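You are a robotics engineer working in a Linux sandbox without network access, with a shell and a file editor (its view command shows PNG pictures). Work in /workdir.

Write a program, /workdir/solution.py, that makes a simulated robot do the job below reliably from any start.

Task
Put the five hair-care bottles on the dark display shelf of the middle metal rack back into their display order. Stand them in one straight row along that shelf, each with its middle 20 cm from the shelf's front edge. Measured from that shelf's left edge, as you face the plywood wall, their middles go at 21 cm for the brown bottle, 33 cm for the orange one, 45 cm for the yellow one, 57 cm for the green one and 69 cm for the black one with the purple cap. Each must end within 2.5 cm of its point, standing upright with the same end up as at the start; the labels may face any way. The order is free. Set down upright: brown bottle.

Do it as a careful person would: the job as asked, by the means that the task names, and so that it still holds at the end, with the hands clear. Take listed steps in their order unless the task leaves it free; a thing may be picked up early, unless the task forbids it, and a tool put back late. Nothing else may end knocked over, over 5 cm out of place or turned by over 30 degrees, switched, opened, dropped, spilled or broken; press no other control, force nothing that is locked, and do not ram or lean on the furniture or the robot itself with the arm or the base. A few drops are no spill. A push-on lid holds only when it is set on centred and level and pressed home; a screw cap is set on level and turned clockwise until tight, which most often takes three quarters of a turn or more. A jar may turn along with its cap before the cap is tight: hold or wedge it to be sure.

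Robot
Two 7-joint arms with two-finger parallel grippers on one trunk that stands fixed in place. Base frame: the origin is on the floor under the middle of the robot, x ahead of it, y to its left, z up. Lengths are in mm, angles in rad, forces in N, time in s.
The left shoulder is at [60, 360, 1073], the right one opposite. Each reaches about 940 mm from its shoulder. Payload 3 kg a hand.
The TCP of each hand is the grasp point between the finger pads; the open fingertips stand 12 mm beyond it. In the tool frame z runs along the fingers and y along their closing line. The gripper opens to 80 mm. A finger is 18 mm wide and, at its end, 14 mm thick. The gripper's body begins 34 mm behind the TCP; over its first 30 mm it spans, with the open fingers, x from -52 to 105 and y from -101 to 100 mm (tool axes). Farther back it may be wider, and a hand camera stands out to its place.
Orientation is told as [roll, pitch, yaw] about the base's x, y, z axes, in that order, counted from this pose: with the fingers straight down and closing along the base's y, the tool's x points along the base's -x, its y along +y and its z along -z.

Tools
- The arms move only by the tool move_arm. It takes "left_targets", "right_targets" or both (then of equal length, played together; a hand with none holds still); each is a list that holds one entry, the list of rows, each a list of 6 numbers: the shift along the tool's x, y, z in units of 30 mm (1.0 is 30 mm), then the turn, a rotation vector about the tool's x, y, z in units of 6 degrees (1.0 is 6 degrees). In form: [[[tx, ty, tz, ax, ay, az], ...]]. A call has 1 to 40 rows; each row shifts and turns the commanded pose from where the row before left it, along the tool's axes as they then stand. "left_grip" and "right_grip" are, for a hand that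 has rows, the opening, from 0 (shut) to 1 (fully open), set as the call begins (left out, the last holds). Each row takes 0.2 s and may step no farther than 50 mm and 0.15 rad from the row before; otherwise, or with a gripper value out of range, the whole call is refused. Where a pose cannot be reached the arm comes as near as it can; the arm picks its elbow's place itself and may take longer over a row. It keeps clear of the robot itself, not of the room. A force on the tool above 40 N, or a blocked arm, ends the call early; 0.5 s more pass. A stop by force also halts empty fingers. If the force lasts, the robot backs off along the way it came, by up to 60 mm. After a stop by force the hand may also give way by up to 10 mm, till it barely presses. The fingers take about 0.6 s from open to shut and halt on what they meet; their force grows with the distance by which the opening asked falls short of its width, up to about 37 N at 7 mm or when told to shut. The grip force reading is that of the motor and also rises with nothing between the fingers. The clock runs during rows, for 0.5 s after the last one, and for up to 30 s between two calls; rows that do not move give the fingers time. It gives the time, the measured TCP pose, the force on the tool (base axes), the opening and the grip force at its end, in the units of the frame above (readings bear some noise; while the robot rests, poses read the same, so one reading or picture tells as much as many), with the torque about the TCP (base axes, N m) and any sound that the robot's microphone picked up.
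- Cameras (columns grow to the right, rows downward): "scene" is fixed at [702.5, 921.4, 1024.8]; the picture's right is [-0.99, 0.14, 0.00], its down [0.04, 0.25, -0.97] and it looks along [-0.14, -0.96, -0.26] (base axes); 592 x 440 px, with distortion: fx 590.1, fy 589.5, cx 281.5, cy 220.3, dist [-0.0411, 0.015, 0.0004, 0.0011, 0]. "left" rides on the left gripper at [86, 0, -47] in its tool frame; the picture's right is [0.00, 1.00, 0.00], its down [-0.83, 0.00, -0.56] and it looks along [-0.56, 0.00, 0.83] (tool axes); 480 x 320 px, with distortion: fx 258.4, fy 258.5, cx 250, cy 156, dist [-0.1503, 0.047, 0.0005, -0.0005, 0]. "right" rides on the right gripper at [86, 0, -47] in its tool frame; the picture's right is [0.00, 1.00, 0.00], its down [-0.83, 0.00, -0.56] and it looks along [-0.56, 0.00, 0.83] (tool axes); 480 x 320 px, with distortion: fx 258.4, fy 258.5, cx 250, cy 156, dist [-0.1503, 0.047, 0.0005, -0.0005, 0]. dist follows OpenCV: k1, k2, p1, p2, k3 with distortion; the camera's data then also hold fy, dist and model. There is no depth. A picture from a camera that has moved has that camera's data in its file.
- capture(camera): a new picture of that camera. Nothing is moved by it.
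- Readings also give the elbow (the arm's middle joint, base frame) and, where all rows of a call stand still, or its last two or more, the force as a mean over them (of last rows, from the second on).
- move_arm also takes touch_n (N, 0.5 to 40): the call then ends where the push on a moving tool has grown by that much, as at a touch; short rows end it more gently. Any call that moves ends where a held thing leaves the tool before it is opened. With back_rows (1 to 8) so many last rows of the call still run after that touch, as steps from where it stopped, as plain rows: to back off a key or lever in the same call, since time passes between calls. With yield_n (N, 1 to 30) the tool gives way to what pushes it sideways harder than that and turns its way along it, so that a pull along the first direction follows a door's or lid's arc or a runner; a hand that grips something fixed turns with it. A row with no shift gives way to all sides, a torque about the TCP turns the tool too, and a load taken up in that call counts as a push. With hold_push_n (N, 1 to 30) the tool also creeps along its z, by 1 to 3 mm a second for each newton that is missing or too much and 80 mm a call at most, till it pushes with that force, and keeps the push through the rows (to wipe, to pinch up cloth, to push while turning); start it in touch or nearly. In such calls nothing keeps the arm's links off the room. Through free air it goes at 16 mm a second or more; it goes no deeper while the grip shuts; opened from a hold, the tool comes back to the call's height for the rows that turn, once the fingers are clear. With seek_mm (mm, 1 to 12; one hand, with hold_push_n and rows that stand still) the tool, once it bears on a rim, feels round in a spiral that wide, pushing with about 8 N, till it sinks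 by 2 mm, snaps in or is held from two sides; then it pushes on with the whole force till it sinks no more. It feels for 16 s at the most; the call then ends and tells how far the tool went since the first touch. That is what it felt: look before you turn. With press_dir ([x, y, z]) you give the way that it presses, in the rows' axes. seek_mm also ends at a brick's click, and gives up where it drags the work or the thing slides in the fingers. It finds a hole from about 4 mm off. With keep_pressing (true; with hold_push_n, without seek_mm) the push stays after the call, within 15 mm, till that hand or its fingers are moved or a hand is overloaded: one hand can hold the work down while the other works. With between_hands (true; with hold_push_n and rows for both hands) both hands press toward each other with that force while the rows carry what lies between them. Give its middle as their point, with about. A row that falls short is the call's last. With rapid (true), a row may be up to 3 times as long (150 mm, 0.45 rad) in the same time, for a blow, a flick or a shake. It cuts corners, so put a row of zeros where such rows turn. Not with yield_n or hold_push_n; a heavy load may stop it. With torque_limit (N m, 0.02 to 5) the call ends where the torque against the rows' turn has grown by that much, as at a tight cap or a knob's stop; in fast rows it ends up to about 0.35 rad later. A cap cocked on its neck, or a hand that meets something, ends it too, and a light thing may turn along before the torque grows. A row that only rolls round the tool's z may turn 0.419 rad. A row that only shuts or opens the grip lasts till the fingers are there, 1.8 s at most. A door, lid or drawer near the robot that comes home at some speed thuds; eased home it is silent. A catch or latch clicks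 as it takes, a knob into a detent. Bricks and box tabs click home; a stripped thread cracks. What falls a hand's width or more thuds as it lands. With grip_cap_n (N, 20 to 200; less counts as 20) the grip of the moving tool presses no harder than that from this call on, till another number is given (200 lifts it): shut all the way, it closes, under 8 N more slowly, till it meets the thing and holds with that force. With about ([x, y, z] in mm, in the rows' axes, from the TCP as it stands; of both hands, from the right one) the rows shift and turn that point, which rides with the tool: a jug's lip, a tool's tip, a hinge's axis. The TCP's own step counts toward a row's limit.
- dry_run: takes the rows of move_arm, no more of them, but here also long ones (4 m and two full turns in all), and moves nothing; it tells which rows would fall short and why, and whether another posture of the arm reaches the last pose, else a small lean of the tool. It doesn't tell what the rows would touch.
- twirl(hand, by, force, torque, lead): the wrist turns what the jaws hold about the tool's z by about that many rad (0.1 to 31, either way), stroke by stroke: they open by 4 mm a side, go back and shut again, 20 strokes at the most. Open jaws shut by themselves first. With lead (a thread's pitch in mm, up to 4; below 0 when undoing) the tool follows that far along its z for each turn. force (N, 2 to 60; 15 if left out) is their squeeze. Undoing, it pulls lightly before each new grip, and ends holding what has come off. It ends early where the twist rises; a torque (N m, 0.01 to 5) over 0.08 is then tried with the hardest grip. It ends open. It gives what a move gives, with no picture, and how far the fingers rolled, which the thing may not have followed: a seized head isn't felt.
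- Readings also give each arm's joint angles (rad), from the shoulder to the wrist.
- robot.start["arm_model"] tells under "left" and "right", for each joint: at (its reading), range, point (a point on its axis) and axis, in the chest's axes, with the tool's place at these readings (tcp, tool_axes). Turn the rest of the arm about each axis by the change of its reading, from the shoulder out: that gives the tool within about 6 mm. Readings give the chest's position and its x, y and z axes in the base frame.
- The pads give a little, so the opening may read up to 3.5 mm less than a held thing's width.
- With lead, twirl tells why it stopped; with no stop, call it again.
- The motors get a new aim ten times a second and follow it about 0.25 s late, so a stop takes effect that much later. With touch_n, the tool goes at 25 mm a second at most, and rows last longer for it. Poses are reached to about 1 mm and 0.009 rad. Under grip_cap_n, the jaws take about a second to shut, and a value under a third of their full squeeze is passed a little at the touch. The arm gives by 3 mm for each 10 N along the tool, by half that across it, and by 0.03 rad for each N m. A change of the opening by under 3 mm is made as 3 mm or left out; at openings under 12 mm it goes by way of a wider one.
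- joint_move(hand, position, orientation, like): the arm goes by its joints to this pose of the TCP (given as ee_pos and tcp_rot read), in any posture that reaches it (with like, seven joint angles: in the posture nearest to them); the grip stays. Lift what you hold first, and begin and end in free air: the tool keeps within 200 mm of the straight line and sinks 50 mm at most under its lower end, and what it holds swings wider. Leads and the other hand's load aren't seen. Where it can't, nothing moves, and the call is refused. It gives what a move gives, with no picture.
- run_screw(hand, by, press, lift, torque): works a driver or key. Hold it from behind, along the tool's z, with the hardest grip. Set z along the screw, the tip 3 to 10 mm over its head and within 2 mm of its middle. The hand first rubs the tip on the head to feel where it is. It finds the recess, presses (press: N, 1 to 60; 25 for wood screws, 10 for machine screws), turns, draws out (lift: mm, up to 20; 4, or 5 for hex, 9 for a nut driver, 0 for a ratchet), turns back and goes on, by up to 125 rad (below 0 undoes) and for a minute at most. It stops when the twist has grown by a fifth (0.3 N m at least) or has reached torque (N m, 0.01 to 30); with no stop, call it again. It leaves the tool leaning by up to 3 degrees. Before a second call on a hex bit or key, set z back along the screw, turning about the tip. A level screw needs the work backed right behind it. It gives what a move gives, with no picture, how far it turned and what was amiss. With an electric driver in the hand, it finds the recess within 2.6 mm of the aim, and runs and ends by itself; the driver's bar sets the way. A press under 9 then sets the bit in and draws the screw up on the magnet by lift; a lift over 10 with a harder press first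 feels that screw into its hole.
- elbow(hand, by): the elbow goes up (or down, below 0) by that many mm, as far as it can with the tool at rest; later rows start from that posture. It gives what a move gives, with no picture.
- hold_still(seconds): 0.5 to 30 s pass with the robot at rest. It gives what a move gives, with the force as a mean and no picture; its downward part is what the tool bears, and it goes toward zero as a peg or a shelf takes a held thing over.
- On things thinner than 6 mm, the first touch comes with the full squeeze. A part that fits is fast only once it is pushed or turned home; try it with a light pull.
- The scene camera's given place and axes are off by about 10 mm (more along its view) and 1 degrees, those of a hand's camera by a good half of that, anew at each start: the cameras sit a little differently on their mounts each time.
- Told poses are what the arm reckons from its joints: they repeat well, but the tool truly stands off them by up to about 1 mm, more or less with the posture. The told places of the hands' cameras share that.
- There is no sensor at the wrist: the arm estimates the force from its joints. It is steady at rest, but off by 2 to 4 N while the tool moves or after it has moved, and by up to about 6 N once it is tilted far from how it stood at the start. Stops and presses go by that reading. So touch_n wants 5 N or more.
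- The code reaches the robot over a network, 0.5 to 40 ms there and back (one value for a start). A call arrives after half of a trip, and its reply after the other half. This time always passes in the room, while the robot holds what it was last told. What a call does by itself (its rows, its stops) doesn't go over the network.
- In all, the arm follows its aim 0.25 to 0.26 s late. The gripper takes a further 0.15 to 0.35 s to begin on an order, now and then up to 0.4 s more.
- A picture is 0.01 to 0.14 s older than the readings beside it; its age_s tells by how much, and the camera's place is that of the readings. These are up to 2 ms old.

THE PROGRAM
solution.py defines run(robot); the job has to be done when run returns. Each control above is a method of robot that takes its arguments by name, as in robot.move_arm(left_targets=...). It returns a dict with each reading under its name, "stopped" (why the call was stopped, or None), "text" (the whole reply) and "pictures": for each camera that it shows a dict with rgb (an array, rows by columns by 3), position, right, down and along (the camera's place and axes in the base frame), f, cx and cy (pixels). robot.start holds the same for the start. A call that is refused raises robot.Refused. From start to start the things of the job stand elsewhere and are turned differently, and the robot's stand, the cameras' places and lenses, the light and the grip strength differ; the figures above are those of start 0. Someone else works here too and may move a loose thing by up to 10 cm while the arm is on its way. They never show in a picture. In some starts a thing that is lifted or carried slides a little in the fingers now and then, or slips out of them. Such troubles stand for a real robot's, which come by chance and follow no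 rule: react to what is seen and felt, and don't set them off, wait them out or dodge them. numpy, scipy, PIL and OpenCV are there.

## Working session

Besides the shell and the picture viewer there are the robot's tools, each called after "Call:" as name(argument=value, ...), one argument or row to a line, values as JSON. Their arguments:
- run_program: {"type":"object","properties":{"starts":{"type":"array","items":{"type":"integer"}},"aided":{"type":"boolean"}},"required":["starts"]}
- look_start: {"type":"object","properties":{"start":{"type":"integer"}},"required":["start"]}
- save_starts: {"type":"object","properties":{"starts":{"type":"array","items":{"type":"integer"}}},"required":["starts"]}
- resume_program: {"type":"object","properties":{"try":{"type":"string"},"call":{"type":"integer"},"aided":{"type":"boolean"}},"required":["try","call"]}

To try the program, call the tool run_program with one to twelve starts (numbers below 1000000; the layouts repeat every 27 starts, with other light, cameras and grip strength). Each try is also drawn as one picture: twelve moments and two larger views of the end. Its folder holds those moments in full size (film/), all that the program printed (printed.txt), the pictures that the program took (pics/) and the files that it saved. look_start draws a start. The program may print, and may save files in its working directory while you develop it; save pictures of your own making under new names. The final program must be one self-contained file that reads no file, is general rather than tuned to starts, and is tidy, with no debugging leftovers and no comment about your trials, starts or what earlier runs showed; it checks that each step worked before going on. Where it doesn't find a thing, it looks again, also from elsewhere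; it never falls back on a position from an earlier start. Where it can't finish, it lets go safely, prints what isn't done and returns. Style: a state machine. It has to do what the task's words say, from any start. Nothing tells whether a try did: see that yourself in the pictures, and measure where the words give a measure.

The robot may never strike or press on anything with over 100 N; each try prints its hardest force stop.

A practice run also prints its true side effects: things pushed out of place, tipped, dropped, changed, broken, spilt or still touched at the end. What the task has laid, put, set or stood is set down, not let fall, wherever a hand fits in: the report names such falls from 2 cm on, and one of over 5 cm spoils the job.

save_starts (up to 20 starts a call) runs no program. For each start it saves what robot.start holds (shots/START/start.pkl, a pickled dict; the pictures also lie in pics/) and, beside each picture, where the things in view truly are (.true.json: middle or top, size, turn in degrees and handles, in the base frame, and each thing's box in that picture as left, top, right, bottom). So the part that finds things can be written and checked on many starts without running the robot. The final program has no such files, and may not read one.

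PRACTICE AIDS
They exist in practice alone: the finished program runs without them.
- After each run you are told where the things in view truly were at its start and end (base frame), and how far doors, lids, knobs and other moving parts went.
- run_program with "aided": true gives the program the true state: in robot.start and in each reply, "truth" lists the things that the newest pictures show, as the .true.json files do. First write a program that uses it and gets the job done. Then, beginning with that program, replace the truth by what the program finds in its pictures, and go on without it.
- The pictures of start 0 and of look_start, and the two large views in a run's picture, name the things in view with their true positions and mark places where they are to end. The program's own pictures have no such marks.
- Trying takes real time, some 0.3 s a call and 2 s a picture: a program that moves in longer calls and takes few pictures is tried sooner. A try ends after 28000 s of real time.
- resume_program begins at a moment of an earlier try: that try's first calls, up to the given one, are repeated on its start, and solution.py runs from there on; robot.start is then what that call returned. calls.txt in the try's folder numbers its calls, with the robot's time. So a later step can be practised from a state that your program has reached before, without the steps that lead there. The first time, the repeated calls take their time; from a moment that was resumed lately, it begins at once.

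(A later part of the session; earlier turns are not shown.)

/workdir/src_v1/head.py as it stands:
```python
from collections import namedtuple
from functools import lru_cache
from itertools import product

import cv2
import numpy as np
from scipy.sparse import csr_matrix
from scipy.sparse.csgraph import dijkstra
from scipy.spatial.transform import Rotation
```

Call:
run_program(
  starts=[21,22,23,24,25,26],
  aided=true,
)

```text
start 21: the program ran to its end; ended at 315 s after 369 calls; force stops 0; side effects: none; picture: runs/014_start21/film.png
truly, at the start (base frame, mm): conditioner bottle middle [595.0, -75.0, 706.0], turned 17.0 degrees; middle rack display shelf top [728.0, 0.0, 600.0], turned -90.0 degrees; conditioner bottle middle [738.0, 224.0, 706.0], turned -80.0 degrees; conditioner bottle middle [664.0, 109.0, 706.0], turned -93.0 degrees; shampoo bottle middle [598.0, -301.0, 703.0], turned 0.0 degrees; shampoo bottle middle [664.0, -148.0, 705.0], turned 0.0 degrees; flip lid middle [598.0, -301.0, 810.0], turned to -0.0 degrees (shut 0.0, open 165.0); flip lid middle [664.0, -148.0, 815.0], turned to -0.0 degrees (shut 0.0, open 165.0); flip lid middle [595.0, -75.0, 605.0], turned to 0.0 degrees (shut 0.0, open 165.0); flip lid middle [664.0, 109.0, 605.0], turned to 0.0 degrees (shut 0.0, open 165.0); flip lid middle [738.0, 224.0, 605.0], turned to 0.0 degrees (shut 0.0, open 165.0)
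truly, at the end (base frame, mm): conditioner bottle middle [752.0, 1.0, 706.0], turned 2.0 degrees; middle rack display shelf top [728.0, 0.0, 600.0], turned -90.0 degrees; conditioner bottle middle [752.0, 118.0, 706.0], turned -5.0 degrees; conditioner bottle middle [751.0, 237.0, 706.0], turned -93.0 degrees; shampoo bottle middle [753.0, -122.0, 703.0], turned 45.0 degrees; shampoo bottle middle [754.0, -244.0, 705.0], turned -2.0 degrees; flip lid middle [754.0, -244.0, 815.0], turned to -0.0 degrees (shut 0.0, open 165.0); flip lid middle [753.0, -122.0, 810.0], turned to -0.0 degrees (shut 0.0, open 165.0)
truly, parts that move: flip lid turns from 0 (shut) to 165 (open) degrees: -0 at the start, -0 to -0 on the way, -0 at the end; flip lid turns from 0 (shut) to 165 (open) degrees: -0 at the start, -0 to -0 on the way, -0 at the end; flip lid turns from 0 (shut) to 165 (open) degrees: 0 at the start, 0 to 0 on the way, 0 at the end; flip lid turns from 0 (shut) to 165 (open) degrees: 0 at the start, 0 to 0 on the way, 0 at the end; flip lid turns from 0 (shut) to 165 (open) degrees: 0 at the start, 0 to 0 on the way, 0 at the end; flip lid turns from 0 (shut) to 165 (open) degrees: -0 at the start, -0 to -0 on the way, -0 at the end; flip lid turns from 0 (shut) to 165 (open) degrees: -0 at the start, -0 to -0 on the way, -0 at the end; flip lid turns from 0 (shut) to 165 (open) degrees: -0 at the start, -0 to -0 on the way, -0 at the end
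The black bottle slid in the fingers.
The black bottle slid in the fingers.
end {'brown': [0.5, -1.1], 'orange': [-0.1, 0.5], 'yellow': [0.3, 2.5], 'green': [1.9, -0.8], 'black': [2.7, -4.1]}
Done: all five bottles stand at their places.

start 22: the program ran to its end; ended at 306 s after 355 calls; force stops 0; side effects: none; picture: runs/014_start22/film.png
truly, at the start (base frame, mm): conditioner bottle middle [623.0, 32.0, 706.0], turned 47.0 degrees; middle rack display shelf top [728.0, -1.0, 600.0], turned -90.0 degrees; conditioner bottle middle [766.0, 295.0, 706.0], turned 17.0 degrees; conditioner bottle middle [580.0, 186.0, 706.0], turned -135.0 degrees; shampoo bottle middle [575.0, -263.0, 703.0], turned 0.0 degrees; shampoo bottle middle [588.0, -77.0, 705.0], turned 0.0 degrees; flip lid middle [575.0, -263.0, 810.0], turned to -0.0 degrees (shut 0.0, open 165.0); flip lid middle [588.0, -77.0, 815.0], turned to -0.0 degrees (shut 0.0, open 165.0); flip lid middle [580.0, 186.0, 605.0], turned to 0.0 degrees (shut 0.0, open 165.0); flip lid middle [766.0, 294.0, 605.0], turned to 0.0 degrees (shut 0.0, open 165.0); flip lid middle [623.0, 32.0, 605.0], turned to 0.0 degrees (shut 0.0, open 165.0)
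truly, at the end (base frame, mm): conditioner bottle middle [756.0, -2.0, 706.0], turned 2.0 degrees; middle rack display shelf top [728.0, -1.0, 600.0], turned -90.0 degrees; conditioner bottle middle [750.0, 118.0, 706.0], turned 1.0 degrees; conditioner bottle middle [751.0, 237.0, 706.0], turned -180.0 degrees; shampoo bottle middle [751.0, -123.0, 703.0], turned -45.0 degrees; shampoo bottle middle [753.0, -243.0, 705.0], turned 0.0 degrees; flip lid middle [753.0, -243.0, 815.0], turned to -0.0 degrees (shut 0.0, open 165.0); flip lid middle [750.0, -123.0, 810.0], turned to -0.0 degrees (shut 0.0, open 165.0)
truly, parts that move: flip lid turns from 0 (shut) to 165 (open) degrees: -0 at the start, -0 to -0 on the way, -0 at the end; flip lid turns from 0 (shut) to 165 (open) degrees: -0 at the start, -0 to -0 on the way, -0 at the end; flip lid turns from 0 (shut) to 165 (open) degrees: 0 at the start, 0 to 0 on the way, 0 at the end; flip lid turns from 0 (shut) to 165 (open) degrees: 0 at the start, 0 to 0 on the way, 0 at the end; flip lid turns from 0 (shut) to 165 (open) degrees: 0 at the start, 0 to 0 on the way, 0 at the end; flip lid turns from 0 (shut) to 165 (open) degrees: 0 at the start, 0 to 0 on the way, 0 at the end; flip lid turns from 0 (shut) to 165 (open) degrees: 0 at the start, 0 to 0 on the way, 0 at the end; flip lid turns from 0 (shut) to 165 (open) degrees: 0 at the start, 0 to 0 on the way, 0 at the end
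end {'brown': [0.1, -1.0], 'orange': [-1.6, 0.6], 'yellow': [3.8, 0.4], 'green': [-1.2, -1.4], 'black': [0.5, -1.6]}
Done: all five bottles stand at their places.

start 23: the program ran to its end; ended at 339 s after 395 calls; force stops 0; side effects: none; picture: runs/014_start23/film.png
truly, at the start (base frame, mm): conditioner bottle middle [653.0, 28.0, 706.0], turned 46.0 degrees; middle rack display shelf top [728.0, -1.0, 600.0], turned -90.0 degrees; conditioner bottle middle [577.0, 334.0, 706.0], turned 0.0 degrees; conditioner bottle middle [637.0, 217.0, 706.0], turned -50.0 degrees; shampoo bottle middle [612.0, -239.0, 703.0], turned 0.0 degrees; shampoo bottle middle [622.0, -90.0, 705.0], turned 0.0 degrees; flip lid middle [612.0, -239.0, 810.0], turned to -0.0 degrees (shut 0.0, open 165.0); flip lid middle [622.0, -90.0, 815.0], turned to -0.0 degrees (shut 0.0, open 165.0); flip lid middle [637.0, 217.0, 605.0], turned to 0.0 degrees (shut 0.0, open 165.0); flip lid middle [577.0, 333.0, 605.0], turned to 0.0 degrees (shut 0.0, open 165.0); flip lid middle [653.0, 28.0, 605.0], turned to 0.0 degrees (shut 0.0, open 165.0)
truly, at the end (base frame, mm): conditioner bottle middle [749.0, 0.0, 706.0], turned 1.0 degrees; middle rack display shelf top [728.0, -1.0, 600.0], turned -90.0 degrees; conditioner bottle middle [749.0, 118.0, 706.0], turned -90.0 degrees; conditioner bottle middle [752.0, 239.0, 706.0], turned -5.0 degrees; shampoo bottle middle [748.0, -121.0, 703.0], turned -45.0 degrees; shampoo bottle middle [750.0, -239.0, 705.0], turned 0.0 degrees; flip lid middle [750.0, -239.0, 815.0], turned to -0.0 degrees (shut 0.0, open 165.0); flip lid middle [748.0, -121.0, 810.0], turned to -0.0 degrees (shut 0.0, open 165.0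)
truly, parts that move: flip lid turns from 0 (shut) to 165 (open) degrees: -0 at the start, -0 to -0 on the way, -0 at the end; flip lid turns from 0 (shut) to 165 (open) degrees: -0 at the start, -0 to -0 on the way, -0 at the end; flip lid turns from 0 (shut) to 165 (open) degrees: 0 at the start, 0 to 0 on the way, 0 at the end; flip lid turns from 0 (shut) to 165 (open) degrees: 0 at the start, 0 to 0 on the way, 0 at the end; flip lid turns from 0 (shut) to 165 (open) degrees: 0 at the start, 0 to 0 on the way, 0 at the end; flip lid turns from 0 (shut) to 165 (open) degrees: -0 at the start, -0 to -0 on the way, -0 at the end; flip lid turns from 0 (shut) to 165 (open) degrees: -0 at the start, -0 to -0 on the way, -0 at the end; flip lid turns from 0 (shut) to 165 (open) degrees: -0 at the start, -0 to -0 on the way, -0 at the end
The orange bottle slid in the fingers.
The orange bottle slid in the fingers.
The orange bottle slid in the fingers.
end {'brown': [2.0, 0.5], 'orange': [-1.8, -1.2], 'yellow': [-1.5, 0.2], 'green': [-1.5, -0.6], 'black': [0.8, 0.5]}
Done: all five bottles stand at their places.

start 24: the program ran to its end; ended at 320 s after 358 calls; force stops 0; side effects: none; picture: runs/014_start24/film.png
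truly, at the start (base frame, mm): conditioner bottle middle [524.0, 11.0, 706.0], turned 80.0 degrees; middle rack display shelf top [679.0, 49.0, 600.0], turned -90.0 degrees; conditioner bottle middle [603.0, 220.0, 706.0], turned -86.0 degrees; conditioner bottle middle [617.0, 124.0, 706.0], turned -42.0 degrees; shampoo bottle middle [561.0, -252.0, 703.0], turned 0.0 degrees; shampoo bottle middle [600.0, -30.0, 705.0], turned 0.0 degrees; flip lid middle [561.0, -252.0, 810.0], turned to -0.0 degrees (shut 0.0, open 165.0); flip lid middle [600.0, -30.0, 815.0], turned to -0.0 degrees (shut 0.0, open 165.0); flip lid middle [603.0, 220.0, 605.0], turned to 0.0 degrees (shut 0.0, open 165.0); flip lid middle [524.0, 11.0, 605.0], turned to 0.0 degrees (shut 0.0, open 165.0); flip lid middle [617.0, 124.0, 605.0], turned to 0.0 degrees (shut 0.0, open 165.0)
truly, at the end (base frame, mm): conditioner bottle middle [704.0, 50.0, 706.0], turned 5.0 degrees; middle rack display shelf top [679.0, 49.0, 600.0], turned -90.0 degrees; conditioner bottle middle [703.0, 169.0, 706.0], turned -11.0 degrees; conditioner bottle middle [704.0, 291.0, 706.0], turned -12.0 degrees; shampoo bottle middle [701.0, -69.0, 703.0], turned 15.0 degrees; shampoo bottle middle [702.0, -190.0, 705.0], turned 0.0 degrees; flip lid middle [702.0, -190.0, 815.0], turned to -0.0 degrees (shut 0.0, open 165.0)
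truly, parts that move: flip lid turns from 0 (shut) to 165 (open) degrees: -0 at the start, -0 to -0 on the way, -0 at the end; flip lid turns from 0 (shut) to 165 (open) degrees: -0 at the start, -0 to -0 on the way, -0 at the end; flip lid turns from 0 (shut) to 165 (open) degrees: 0 at the start, 0 to 0 on the way, 0 at the end; flip lid turns from 0 (shut) to 165 (open) degrees: 0 at the start, 0 to 0 on the way, 0 at the end; flip lid turns from 0 (shut) to 165 (open) degrees: 0 at the start, 0 to 0 on the way, 0 at the end; flip lid turns from 0 (shut) to 165 (open) degrees: -0 at the start, -0 to -0 on the way, -0 at the end; flip lid turns from 0 (shut) to 165 (open) degrees: -0 at the start, -0 to -0 on the way, -0 at the end; flip lid turns from 0 (shut) to 165 (open) degrees: -0 at the start, -0 to -0 on the way, -0 at the end
end {'brown': [1.2, 1.7], 'orange': [-0.1, -0.7], 'yellow': [2.1, 0.4], 'green': [-0.6, 1.3], 'black': [0.5, -0.7]}
Done: all five bottles stand at their places.

start 25: the program ran to its end; ended at 310 s after 353 calls; force stops 0; side effects: none; picture: runs/014_start25/film.png
truly, at the start (base frame, mm): conditioner bottle middle [608.0, 90.0, 706.0], turned 15.0 degrees; middle rack display shelf top [728.0, -1.0, 600.0], turned -90.0 degrees; conditioner bottle middle [792.0, 237.0, 706.0], turned 161.0 degrees; conditioner bottle middle [603.0, 201.0, 706.0], turned -82.0 degrees; shampoo bottle middle [642.0, -233.0, 703.0], turned 0.0 degrees; shampoo bottle middle [580.0, -79.0, 705.0], turned 0.0 degrees; flip lid middle [580.0, -79.0, 815.0], turned to -0.0 degrees (shut 0.0, open 165.0); flip lid middle [642.0, -233.0, 810.0], turned to -0.0 degrees (shut 0.0, open 165.0); flip lid middle [603.0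, 201.0, 605.0], turned to 0.0 degrees (shut 0.0, open 165.0); flip lid middle [608.0, 89.0, 605.0], turned to 0.0 degrees (shut 0.0, open 165.0); flip lid middle [792.0, 237.0, 605.0], turned to 0.0 degrees (shut 0.0, open 165.0)
truly, at the end (base frame, mm): conditioner bottle middle [751.0, 1.0, 706.0], turned 0.0 degrees; middle rack display shelf top [728.0, -1.0, 600.0], turned -90.0 degrees; conditioner bottle middle [753.0, 119.0, 706.0], turned 162.0 degrees; conditioner bottle middle [752.0, 239.0, 706.0], turned -7.0 degrees; shampoo bottle middle [751.0, -122.0, 703.0], turned -1.0 degrees; shampoo bottle middle [751.0, -238.0, 705.0], turned 0.0 degrees; flip lid middle [751.0, -238.0, 815.0], turned to -0.0 degrees (shut 0.0, open 165.0); flip lid middle [751.0, -122.0, 810.0], turned to -0.0 degrees (shut 0.0, open 165.0)
truly, parts that move: flip lid turns from 0 (shut) to 165 (open) degrees: -0 at the start, -0 to -0 on the way, -0 at the end; flip lid turns from 0 (shut) to 165 (open) degrees: -0 at the start, -0 to -0 on the way, -0 at the end; flip lid turns from 0 (shut) to 165 (open) degrees: 0 at the start, 0 to 0 on the way, 0 at the end; flip lid turns from 0 (shut) to 165 (open) degrees: 0 at the start, 0 to 0 on the way, 0 at the end; flip lid turns from 0 (shut) to 165 (open) degrees: 0 at the start, 0 to 0 on the way, 0 at the end; flip lid turns from 0 (shut) to 165 (open) degrees: 0.2 at the start, 0.2 to 0.2 on the way, 0.2 at the end; flip lid turns from 0 (shut) to 165 (open) degrees: 0.2 at the start, 0.2 to 0.2 on the way, 0.2 at the end; flip lid turns from 0 (shut) to 165 (open) degrees: 0.2 at the start, 0.2 to 0.2 on the way, 0.2 at the end
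The green bottle slid in the fingers.
end {'brown': [0.7, 1.2], 'orange': [1.3, -0.2], 'yellow': [-0.3, 1.3], 'green': [-0.4, -1.6], 'black': [-1.2, 1.6]}
Done: all five bottles stand at their places.

start 26: the program ran to its end; ended at 283 s after 320 calls; force stops 0; side effects: none; picture: runs/014_start26/film.png
truly, at the start (base frame, mm): conditioner bottle middle [704.0, 4.0, 706.0], turned 0.0 degrees; middle rack display shelf top [779.0, 49.0, 600.0], turned -90.0 degrees; conditioner bottle middle [843.0, 310.0, 706.0], turned 85.0 degrees; conditioner bottle middle [716.0, 124.0, 706.0], turned 151.0 degrees; shampoo bottle middle [775.0, -158.0, 703.0], turned 0.0 degrees; shampoo bottle middle [638.0, -54.0, 705.0], turned 0.0 degrees; flip lid middle [775.0, -158.0, 810.0], turned to -0.0 degrees (shut 0.0, open 165.0); flip lid middle [638.0, -54.0, 815.0], turned to -0.0 degrees (shut 0.0, open 165.0); flip lid middle [716.0, 124.0, 605.0], turned to 0.0 degrees (shut 0.0, open 165.0); flip lid middle [704.0, 3.0, 605.0], turned to 0.0 degrees (shut 0.0, open 165.0); flip lid middle [844.0, 310.0, 605.0], turned to 0.0 degrees (shut 0.0, open 165.0)
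truly, at the end (base frame, mm): conditioner bottle middle [804.0, 49.0, 706.0], turned -45.0 degrees; middle rack display shelf top [779.0, 49.0, 600.0], turned -90.0 degrees; conditioner bottle middle [800.0, 172.0, 706.0], turned 85.0 degrees; conditioner bottle middle [802.0, 288.0, 706.0], turned 151.0 degrees; shampoo bottle middle [800.0, -71.0, 703.0], turned 15.0 degrees; shampoo bottle middle [801.0, -190.0, 705.0], turned 0.0 degrees; flip lid middle [801.0, -190.0, 815.0], turned to -0.0 degrees (shut 0.0, open 165.0)
truly, parts that move: flip lid turns from 0 (shut) to 165 (open) degrees: -0 at the start, -0 to -0 on the way, -0 at the end; flip lid turns from 0 (shut) to 165 (open) degrees: -0 at the start, -0 to -0 on the way, -0 at the end; flip lid turns from 0 (shut) to 165 (open) degrees: 0 at the start, 0 to 0 on the way, 0 at the end; flip lid turns from 0 (shut) to 165 (open) degrees: 0 at the start, 0 to 0 on the way, 0 at the end; flip lid turns from 0 (shut) to 165 (open) degrees: 0 at the start, 0 to 0 on the way, 0 at the end; flip lid turns from 0 (shut) to 165 (open) degrees: -0 at the start, -0 to -0 on the way, -0 at the end; flip lid turns from 0 (shut) to 165 (open) degrees: -0 at the start, -0 to -0 on the way, -0 at the end; flip lid turns from 0 (shut) to 165 (open) degrees: -0 at the start, -0 to -0 on the way, -0 at the end
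end {'brown': [0.2, -0.4], 'orange': [-2.1, 3.1], 'yellow': [1.5, 0.3], 'green': [-0.4, -0.1], 'black': [1.0, 0.2]}
Done: all five bottles stand at their places.
```

```bash
cd /workdir && cat build.sh && wc -l src/*.py && cat src/head.py src/a_vision.py
```

```text
cd /workdir; cat src/head.py src/a_vision.py src/b_plan.py src/c_job.py src/z_dev.py > solution.py; python -c "import solution"
  458 src/a_vision.py
  362 src/b_plan.py
  378 src/c_job.py
   11 src/head.py
   41 src/z_dev.py
 1250 total
from collections import namedtuple
from contextlib import suppress
from functools import lru_cache
from itertools import product

import cv2
import numpy as np
from scipy.sparse import csr_matrix
from scipy.sparse.csgraph import dijkstra
from scipy.spatial.transform import Rotation

# ------------------------------------------------------------------ the things

ROW_DEPTH = 200.0
ROW_PLACES = {"brown": 210.0, "orange": 330.0, "yellow": 450.0, "green": 570.0, "black": 690.0}
SHELF_WIDTH, SHELF_DEPTH, SHELF_HEIGHT = 900.0, 348.0, 600.0

Shape = namedtuple("Shape", "long short height parts")
Part = namedtuple("Part", "colour foot top rounding")
SHAPES = {
    "brown": Shape(30.3, 21.6, 213.0, (Part("brown", 19.0, 210.5, 3.0),)),
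    "orange": Shape(30.3, 21.6, 213.0, (Part("orange", 19.0, 210.5, 3.0),)),
    "yellow": Shape(30.3, 21.6, 213.0, (Part("yellow", 19.0, 210.5, 3.0),)),
    "green": Shape(31.5, 18.0, 214.0, (Part("green", 3.0, 187.0, 0.0), Part("tan", 187.0, 213.5, 3.5))),
    "black": Shape(33.2, 18.3, 219.0, (Part("purple", 182.0, 217.5, 2.0),)),
}
SQUARENESS = 2.7
SPECK = cv2.getStructuringElement(cv2.MORPH_ELLIPSE, (5, 5))

# Ranges of hue (degrees) and saturation, and the least brightness, after white balance.
COLOURS = {
    "orange": ((12, 34), (0.78, 1.01), 0.14),
    "yellow": ((36, 54), (0.87, 1.01), 0.20),
    "brown": ((27, 49), (0.50, 0.86), 0.08),
    "green": ((95, 140), (0.60, 1.01), 0.07),
    "tan": ((26, 44), (0.27, 0.53), 0.16),
    "purple": ((244, 280), (0.22, 0.60), 0.16),
}
# Brown in the light that a bright neighbour throws on it.
TINTED_BROWN = (22, 49), (0.50, 0.94)


def turn_z(angle):
    c, s = np.cos(angle), np.sin(angle)
    return np.array([[c, -s, 0.0], [s, c, 0.0], [0.0, 0.0, 1.0]])


def turn(vector):
    return cv2.Rodrigues(np.asarray(vector, float))[0]


def wrap(angle, period=2 * np.pi):
    return (angle + period / 2) % period - period / 2


def section(shape, count, inset=0.0):
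    """Points round the oval section of a bottle."""
    t = (np.arange(count) + 0.5) * 2 * np.pi / count
    ring = np.stack([np.cos(t), np.sin(t)], 1)
    ring /= (np.abs(ring) ** SQUARENESS).sum(1, keepdims=True) ** (1 / SQUARENESS)
    return ring * [shape.long - inset, shape.short - inset]


@lru_cache(maxsize=None)
def hull_points(shape, part):
    """Points whose convex hull is one coloured part of a bottle, in the bottle's axes."""
    r = part.rounding
    levels = [(part.foot, 0.0), (part.top - r, 0.0), (part.top - 0.3 * r, 0.3 * r), (part.top, r)]
    return np.vstack([np.c_[section(shape, 40, inset), np.full(40, z)] for z, inset in levels])


def bottle_axes(pose):
    """A pose is the foot's x, y, z, the long side's heading, and the lean about x and y."""
    return turn([pose[4], pose[5], 0.0]) @ turn_z(pose[3])


def pose_of(foot, axes):
    tip = np.cross([0, 0, 1.0], axes[:, 2])
    lean = tip * np.arccos(np.clip(axes[2, 2], -1, 1)) / (np.linalg.norm(tip) + 1e-12)
    long_side = turn(-lean) @ axes[:, 0]
    return np.r_[foot, np.arctan2(long_side[1], long_side[0]), lean[:2]]


def on_bottle(pose, points):
    return points @ bottle_axes(pose).T + pose[:3]


# ---------------------------------------------------------------------- seeing


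def white_of(picture):
    """A camera's colour cast, from the white fingers at the foot of its picture."""
    image = cv2.GaussianBlur(picture["rgb"].astype(np.float32) / 255, (0, 0), 1.0)
    pixels = image[3 * len(image) // 4:].reshape(-1, 3)
    high, low = pixels.max(1), pixels.min(1)
    grey = pixels[(high < 0.96) & (high > 0.1) & (low > 0.78 * high) & (pixels[:, 2] > 0.88 * pixels[:, 1])]
    if len(grey) < 100:
        return np.ones(3, np.float32)
    grey = grey[grey[:, 1] >= np.median(grey[:, 1])]
    return np.median(grey / grey[:, 1:2], 0)


def colour_masks(image):
    """Where each colour shows. Sheen pales a bottle's sides, so each patch is grown up to the next edge."""
    smooth = cv2.GaussianBlur(image, (0, 0), 1.0)
    hue, sat, val = cv2.split(cv2.cvtColor(smooth, cv2.COLOR_RGB2HSV))
    slope = np.hypot(cv2.Sobel(smooth, -1, 1, 0), cv2.Sobel(smooth, -1, 0, 1)).max(2) / 8 / (val + 0.1)

    def within(hues, sats):
        return (hue > hues[0]) & (hue < hues[1]) & (sat > sats[0]) & (sat < sats[1])

    masks, free = {}, np.ones(hue.shape, bool)
    for colour, (hues, sats, least) in COLOURS.items():
        mask = cv2.morphologyEx((free & within(hues, sats) & (val > least)).astype(np.uint8), cv2.MORPH_OPEN, SPECK)
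        fringe = free & within((hues[0] - 4, hues[1] + 4), (0.55 * sats[0], sats[1] + 0.03))
        if colour == "brown":
            tinted = within(*TINTED_BROWN)
            mask |= patches_with(mask, tinted & (slope < 0.04))
            fringe |= tinted & (cv2.dilate(mask, SPECK) > 0)
        fringe &= slope < 0.11
        for _ in range(10):
            mask |= cv2.dilate(mask, None) & fringe
        masks[colour] = mask
        free &= mask == 0
    return masks


def patches_with(mask, region):
    """The connected patches of a region that a mask fills in good part."""
    count, patches = cv2.connectedComponents(region.astype(np.uint8), connectivity=4)
    filled = np.bincount(patches.ravel(), mask.ravel(), count) > 0.15 * np.bincount(patches.ravel(), None, count)
    return region & filled[patches]


class View:
    """A hand camera's picture, white-balanced and sorted by colour."""

    def __init__(self, picture, white, mount, tool, other_hand_balls):
        self.mount, self.tool, self.other_hand_balls = mount, tool, other_hand_balls
        self.told_place = np.array(picture["position"], float)
        self.told_axes = np.array([picture["right"], picture["down"], picture["along"]], float)
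        self.focal = np.array([picture["f"], picture.get("fy", picture["f"])], float)
        self.centre = np.array([picture["cx"], picture["cy"]], float)
        self.dist = np.array(picture.get("dist", np.zeros(5)), float)
        image = picture["rgb"].astype(np.float32) / 255 / white
        self.size = np.array(image.shape[1::-1])
        self.image = cv2.GaussianBlur(image, (0, 0), 0.6)
        self.masks = colour_masks(image)

    def frame(self):
        """The camera's place and axes, corrected by the mount's shift and turn."""
        return self.told_place + self.mount[:3] @ self.told_axes, turn(self.mount[3:]) @ self.told_axes

    def in_camera(self, points):
        place, axes = self.frame()
        return (points - place) @ axes.T

    def project(self, points):
        """Pixels of points; those that the lens cannot see land far outside the picture."""
        local = self.in_camera(points)
        flat = local[..., :2] / np.maximum(local[..., 2:], 1.0)
        x, y = flat[..., 0], flat[..., 1]
        r2 = np.minimum(x * x + y * y, 2.2)
        k1, k2, p1, p2, k3 = self.dist
        bent = flat * (1 + r2 * (k1 + r2 * (k2 + r2 * k3)))[..., None]
        skew = np.stack([2 * p1 * x * y + p2 * (r2 + 2 * x * x), p1 * (r2 + 2 * y * y) + 2 * p2 * x * y], -1)
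        return (bent + skew * (r2 < 2.2)[..., None]) * self.focal + self.centre

    def rays(self, pixels):
        lens = np.array([[self.focal[0], 0, self.centre[0]], [0, self.focal[1], self.centre[1]], [0, 0, 1]])
        flat = cv2.undistortPoints(pixels.astype(float)[:, None], lens, self.dist)[:, 0]
        return np.c_[flat, np.ones(len(flat))] @ self.frame()[1]

    def inside(self, pixels, margin=2):
        return ((pixels >= margin) & (pixels <= self.size - 1 - margin)).all(-1)

    @staticmethod
    def sample(image, pixels):
        pixels = np.clip(pixels, -9, 9999).astype(np.float32)
        return cv2.remap(image, pixels[..., 0], pixels[..., 1], cv2.INTER_LINEAR, borderMode=cv2.BORDER_REPLICATE)

    def behind_hands(self, points):
        """Which points the hand's own fingers or the other hand may hide."""
        place, axes, opening = self.tool
        eye = (self.frame()[0] - place) @ axes
        aim = (points - place) @ axes - eye
        hidden = np.zeros(aim.shape[:-1], bool)
        for x in (-10.0, 0.0, 12.0):
            share = (x - eye[0]) / np.minimum(aim[..., 0], -1e-6)
            y, z = np.abs(eye[1] + share * aim[..., 1]) - opening / 2, eye[2] + share * aim[..., 2]
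            hidden |= (share < 1.02) & (z < 16) & (y > -3) & (y < 20 + np.maximum(0, -z))
        for ball in self.other_hand_balls:
            centre = (ball[:3] - place) @ axes - eye
            share = np.clip(aim @ centre / (aim * aim).sum(-1), 0, 1)
            hidden |= np.linalg.norm(share[..., None] * aim - centre, axis=-1) < ball[3] + 3
        return hidden

    def behind_bottles(self, points, poses):
        """Which points the given bottles hide."""
        hidden = np.zeros(len(points), bool)
        for name, pose in poses.items():
            shape, axes = SHAPES[name], bottle_axes(pose)
            start = (points - pose[:3]) @ axes
            way = (self.frame()[0] - pose[:3]) @ axes - start
            scale = np.array([shape.long, shape.short]) + 5.0
            flat_start, flat_way = start[:, :2] / scale, way[:, :2] / scale
            limit = np.clip((shape.height + 3 - start[:, 2]) / np.maximum(way[:, 2], 1e-6), 0, 1)
            share = np.clip(-(flat_start * flat_way).sum(1) / ((flat_way ** 2).sum(1) + 1e-9), 0, limit)
            hidden |= (np.linalg.norm(flat_start + share[:, None] * flat_way, axis=1) < 1.05) & (limit > 0)
        return hidden

    def outline(self, shape, part, pose, fewest=24):
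        """Points (in the bottle's axes) evenly spread along a part's outline, with pixels and outward normals."""
        points = hull_points(shape, part)
        local = self.in_camera(on_bottle(pose, points))
        points, local = points[local[:, 2] > 15], local[local[:, 2] > 15]
        if len(points) < 20:
            return np.zeros((0, 3)), np.zeros((0, 2)), np.zeros((0, 2))
        flat = local[:, :2] / local[:, 2:]
        ring = cv2.convexHull(flat.astype(np.float32), returnPoints=False)[:, 0]
        ring = np.r_[ring, ring[0]]
        along = np.r_[0, np.cumsum(np.linalg.norm(np.diff(flat[ring], axis=0), axis=1))]
        steps = np.linspace(0, along[-1], int(np.clip(along[-1] * self.focal[0] / 4, fewest, 400)), endpoint=False)
        weighted = np.c_[points[ring], np.ones(len(ring))] / local[ring, 2:]
        spread = np.stack([np.interp(steps, along, column) for column in weighted.T], 1)
        spread = spread[:, :3] / spread[:, 3:]
        pixels = self.project(on_bottle(pose, spread))
        tangent = np.roll(pixels, -1, 0) - np.roll(pixels, 1, 0)
        normals = np.c_[tangent[:, 1], -tangent[:, 0]] / (np.linalg.norm(tangent, axis=1, keepdims=True) + 1e-9)
        return spread, pixels, normals


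Edges = namedtuple("Edges", "view name points pixels normals expected")


def find_edges(view, name, pose, others, reach):
    """Looks across the outline that a pose predicts for the places where the bottle's colour ends."""
    shape = SHAPES[name]
    offsets = np.arange(-reach - 5, reach + 6, dtype=float)
    found, expected = [np.zeros((0, 7))], 0
    for part in shape.parts:
        main = part is shape.parts[0]
        points, pixels, normals = view.outline(shape, part, pose, 56 if main else 16)
        world = on_bottle(pose, points)
        keep = view.inside(pixels, 5) & ~view.behind_hands(world) & ~view.behind_bottles(world, others)
        if part is not shape.parts[-1]:
            keep &= points[:, 2] < part.top - 8
        zoom = np.maximum(180 / view.in_camera(world[keep])[:, 2:], 1.0)
        points, pixels, normals = points[keep], pixels[keep], normals[keep] * zoom
        expected += len(points) * main
        if not len(points):
            continue
        line = pixels[:, None] + offsets[None, :, None] * normals[:, None]
        mask = view.sample(view.masks[part.colour].astype(np.float32), line)
        sums = np.c_[np.zeros(len(mask)), np.cumsum(mask, 1)]
        at = np.arange(5, len(offsets) - 5)
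        step = (sums[:, at] - sums[:, at - 5]) - (sums[:, at + 6] - sums[:, at + 1])
        best = np.argmax(step - 0.04 * np.abs(offsets[at]), 1)
        rough = pixels + offsets[at][best][:, None] * normals
        across = view.sample(view.image, rough[:, None] + np.arange(-3.0, 4.0)[None, :, None] * normals[:, None])
        contrast = across[:, 0] - across[:, -1]
        strength = (contrast ** 2).sum(1)
        share = ((across - across[:, -1:]) * contrast[:, None]).sum(2) / (strength[:, None] + 1e-9)
        fine = np.clip(share, 0, 1).sum(1) - 3.25
        good = (step[np.arange(len(step)), best] > 3.0) & (strength > 0.05 ** 2) & view.inside(rough, 4)
        found.append(np.c_[points, rough + fine[:, None] * normals, normals / zoom ** 2][good])
    found = np.vstack(found)
    return Edges(view, name, found[:, :3], found[:, 3:5], found[:, 5:], expected)


def misfit(edges, pose):
    """How far, in pixels, each edge that was found lies off the outline."""
    return ((edges.view.project(on_bottle(pose, edges.points)) - edges.pixels) * edges.normals).sum(1)


def robust_fit(residuals, start, steps, spread, tolerance, rounds=3):
    """Gauss-Newton with outliers weighed down and a soft pull to the start; gives the values and their sigmas."""
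    values, pull = np.array(start, float), np.diag(1 / np.asarray(spread, float) ** 2)
    for _ in range(rounds):
        now = residuals(values)
        slopes = np.stack([(residuals(values + step * unit) - now) / step
                           for step, unit in zip(steps, np.eye(len(values)))], 1)
        weighed = slopes.T / (1 + (now / tolerance) ** 2)
        firmness = weighed @ slopes + pull
        values -= np.linalg.solve(firmness, weighed @ now + pull @ (values - start))
    return values, np.sqrt(np.diag(np.linalg.inv(firmness)))


Fit = namedtuple("Fit", "pose matched expected sigma drift")
SHIFTED, STANDING, HANGING = [0, 1], [0, 1, 3], [0, 1, 2, 4, 5]
POSE_STEPS = np.array([0.1, 0.1, 0.1, 0.002, 0.001, 0.001])
POSE_SPREAD = np.array([8.0, 8.0, 8.0, 0.4, 0.1, 0.1])


def fit_bottle(views, name, pose, others, free=STANDING, reaches=(14, 8, 5, 3)):
    """Moves a pose, in its free values, till its outlines lie on the edges in the views."""
    start = pose = np.array(pose, float)
    sigma = np.zeros(6)

    def varied(values):
        result = pose.copy()
        result[free] = values
        return result

    for reach in reaches:
        edges = [find_edges(view, name, pose, others, reach) for view in views]
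        values, sigma[free] = robust_fit(lambda v: np.concatenate([misfit(e, varied(v)) for e in edges]),
                                         pose[free], POSE_STEPS[free], POSE_SPREAD[free], reach / 4, 2)
        pose = varied(values)
    left, before = (np.concatenate([misfit(e, p) for e in edges]) for p in (pose, start))
    matched = np.abs(left) < 1.5
    drift = np.sort(np.r_[np.zeros(4), np.abs(before - left)[matched]])[-4]
    return Fit(pose, int(matched.sum()), sum(e.expected for e in edges), sigma, drift)


def is_sure(fit):
    return fit.matched >= max(35, 0.55 * fit.expected) and fit.sigma[:2].max() < 1.0


def is_missing(fit):
    return fit.expected >= 50 and fit.matched < 0.3 * fit.expected


def has_moved(pose, fit):
    shift, turned = np.linalg.norm(fit.pose[:2] - pose[:2]), abs(wrap(fit.pose[3] - pose[3], np.pi))
    return shift > 6 + 5 * fit.sigma[:2].max() or turned > 0.4


def search_bottle(views, name, area, height, others):
    """Finds a standing bottle anywhere in an area (x0, x1, y0, y1): votes for its place, then fits its outline."""
    shape = SHAPES[name]
    part = shape.parts[0]
    grid = np.stack(np.meshgrid(np.arange(area[0], area[1], 7.0), np.arange(area[2], area[3], 7.0)), -1).reshape(-1, 2)
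    core = np.vstack([np.c_[section(shape._replace(long=14.0, short=14.0), 4), np.full(4, z)]
                      for z in np.linspace(part.foot + 3, part.top - 3, 5)])
    votes = np.zeros(len(grid))
    for view in views:
        pixels = np.argwhere(view.masks[part.colour])[:, ::-1]
        if len(pixels) < 120:
            continue
        eye, rays = view.frame()[0], view.rays(pixels[np.linspace(0, len(pixels) - 1, 80).astype(int)])
        slope = rays[:, :2] / np.maximum(-rays[:, 2:], 1e-3)
        near, way = eye[:2] + slope * (eye[2] - height - part.top), slope * (part.top - part.foot)
        gap = grid[:, None] - near
        gap -= np.clip((gap * way).sum(2) / ((way ** 2).sum(1) + 1e-9), 0, 1)[..., None] * way
        explained = np.clip((36 - np.linalg.norm(gap, axis=2)) / 14, 0, 1).mean(1)
        spots = view.project(np.c_[grid, np.full(len(grid), height)][:, None] + core)
        missing = view.inside(spots) & (view.sample(view.masks[part.colour], spots) == 0)
        votes += explained * (1 - 0.5 * missing.mean(1))
    if votes.max() < 0.2:
        return None
    x, y = grid[np.argmax(votes)]
    fits = [fit_bottle(views, name, [x, y, height, heading, 0, 0], others, reaches=(20, 12, 8, 5, 3))
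            for heading in (0.0, np.pi / 3, -np.pi / 3)]
    return max(fits, key=lambda fit: fit.matched)


def find_again(views, name, pose, others, area):
    """Fits a standing bottle where it was; another turn or place wins only if it explains clearly more edges."""
    fit = fit_bottle(views, name, pose, others, SHIFTED)
    if fit.matched < max(60, 0.8 * fit.expected):
        for rival in (fit_bottle(views, name, pose, others), search_bottle(views, name, area, pose[2], others)):
            if rival and is_sure(rival) and rival.matched > 1.25 * fit.matched + 10:
                fit = rival
    return fit


def calibrate(views, mounts, area):
    """Finds both cameras' mounts, the shelf's height and the bottles from views taken at different turns."""
    poses, edges = {}, []
    for mount in mounts.values():
        mount[:] = 0
    for name in SHAPES:
        sightings = [(view, search_bottle([view], name, area, SHELF_HEIGHT, {})) for view in views]
        sightings = [(view, fit) for view, fit in sightings if fit and fit.matched >= max(20, 0.35 * fit.expected)]
        if not sightings:
            continue
        heading = np.angle(sum(np.exp(2j * fit.pose[3]) / fit.sigma[3] ** 2 for _, fit in sightings)) / 2
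        poses[name] = np.r_[np.median([fit.pose[:3] for _, fit in sightings], 0), heading, 0, 0]
        for view, fit in sightings:
            found = find_edges(view, name, fit.pose, {}, 5)
            edges.append(found._replace(points=found.points @ turn_z(fit.pose[3] - heading).T))
    if len(poses) < 3:
        return None

    def residuals(values):
        for mount, part in zip(mounts.values(), values[:12].reshape(2, 6)):
            mount[:] = part
        for pose, (x, y, heading) in zip(poses.values(), values[13:].reshape(-1, 3)):
            pose[:4] = x, y, values[12], heading
        return np.concatenate([misfit(e, poses[e.name]) for e in edges])

    values = np.r_[np.zeros(12), SHELF_HEIGHT, np.concatenate([pose[STANDING] for pose in poses.values()])]
    steps = np.r_[np.tile([0.1] * 3 + [0.0005] * 3, 2), 0.1, np.tile(POSE_STEPS[STANDING], len(poses))]
    spread = np.r_[np.tile([6.0] * 3 + [0.015] * 3, 2), 2.0, np.tile(POSE_SPREAD[STANDING], len(poses))]
    for reach in (16, 10, 6, 4, 3, 3):
        values, _ = robust_fit(residuals, values, steps, spread, reach / 3)
        residuals(values)
        edges = [find_edges(view, name, pose, without(poses, name), reach)
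                 for view in views for name, pose in poses.items()]
    if (np.abs(residuals(values)) < 1.5).sum() < 0.55 * sum(e.expected for e in edges):
        return None
    return poses, values[12]


def without(poses, name):
    return {other: pose for other, pose in poses.items() if other != name}


class Shelf:
    """The display shelf. Its axes start at the middle of the front edge: x into the rack, y to the left, z up."""

    def __init__(self, origin, heading):
        self.origin, self.axes = np.array(origin, float), turn_z(heading)

    def local(self, points):
        return (points - self.origin) @ self.axes

    def world(self, points):
        return np.asarray(points, float) @ self.axes.T + self.origin

    def goal(self, name):
        return self.world([ROW_DEPTH, SHELF_WIDTH / 2 - ROW_PLACES[name], 0.0])[:2]

    def area(self):
        corners = self.world([[x, y, 0] for x in (0, SHELF_DEPTH) for y in (-SHELF_WIDTH / 2, SHELF_WIDTH / 2)])
        return corners[:, 0].min(), corners[:, 0].max(), corners[:, 1].min(), corners[:, 1].max()


def find_shelf(views, poses, height):
    """Lays the views' brightness steps on the shelf's plane and finds the board's outline among them."""
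    cell = 2.0
    xs, ys = np.arange(400, 1120, cell), np.arange(-660, 660, cell)
    plane = np.stack(np.broadcast_arrays(xs[:, None], ys[None], height), -1)
    total, count = np.zeros((2, len(xs), len(ys))), np.zeros((len(xs), len(ys)))
    for view in views:
        covered = np.zeros(view.image.shape[:2], np.uint8)
        for name, pose in poses.items():
            shape = SHAPES[name]
            pixels = view.outline(shape, Part(None, 0.0, shape.height, 0.0), pose)[1]
            if len(pixels):
                cv2.fillPoly(covered, [np.clip(pixels, -2000, 2000).astype(np.int32)], 1)
        pixels = view.project(plane)
        free = view.inside(pixels, 4) & ~view.behind_hands(plane)
        free &= view.sample(cv2.dilate(covered, np.ones((11, 11), np.uint8)), pixels) == 0
        light = cv2.GaussianBlur(np.log(view.sample(view.image, pixels).mean(2) + 0.03), (0, 0), 1.0)
        total += np.array(np.gradient(light)) * free
        count += free
    deeper, leftward = total / np.maximum(count, 2)

    def profile(steps, shelf, across, along, axis):
        points = np.zeros((len(across), len(along), 3))
        points[..., axis], points[..., 1 - axis] = across[:, None], along[None]
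        cells = (shelf.world(points)[..., :2] - [xs[0], ys[0]]) / cell
        return View.sample(steps.astype(np.float32), cells[..., ::-1]).mean(1)

    depths, headings = np.arange(740.0, 1100.0), np.radians(np.arange(-8, 8.1, 0.2))
    to_wall = np.array([profile(deeper, Shelf([0, 0, 0], heading), depths, np.arange(-300.0, 300.0, 4), 0)
                        for heading in headings])
    i, j = np.unravel_index(np.argmax(to_wall), to_wall.shape)
    shelf = Shelf(turn_z(headings[i]) @ [depths[j] - SHELF_DEPTH, 0, height], headings[i])

    middles, side = np.arange(-180.0, 180.0), np.arange(60.0, SHELF_DEPTH - 50, 2)
    left_edge, right_edge, next_board = (profile(leftward, shelf, middles + y, side, 1) for y in (447.5, -447.5, -464))
    score = right_edge - next_board - 2 * left_edge
    k = np.argmax(score)
    if to_wall[i, j] < 0.04 or score[k] < 0.25:
        return None
    return Shelf(shelf.world([0, middles[k], 0]), headings[i])
```

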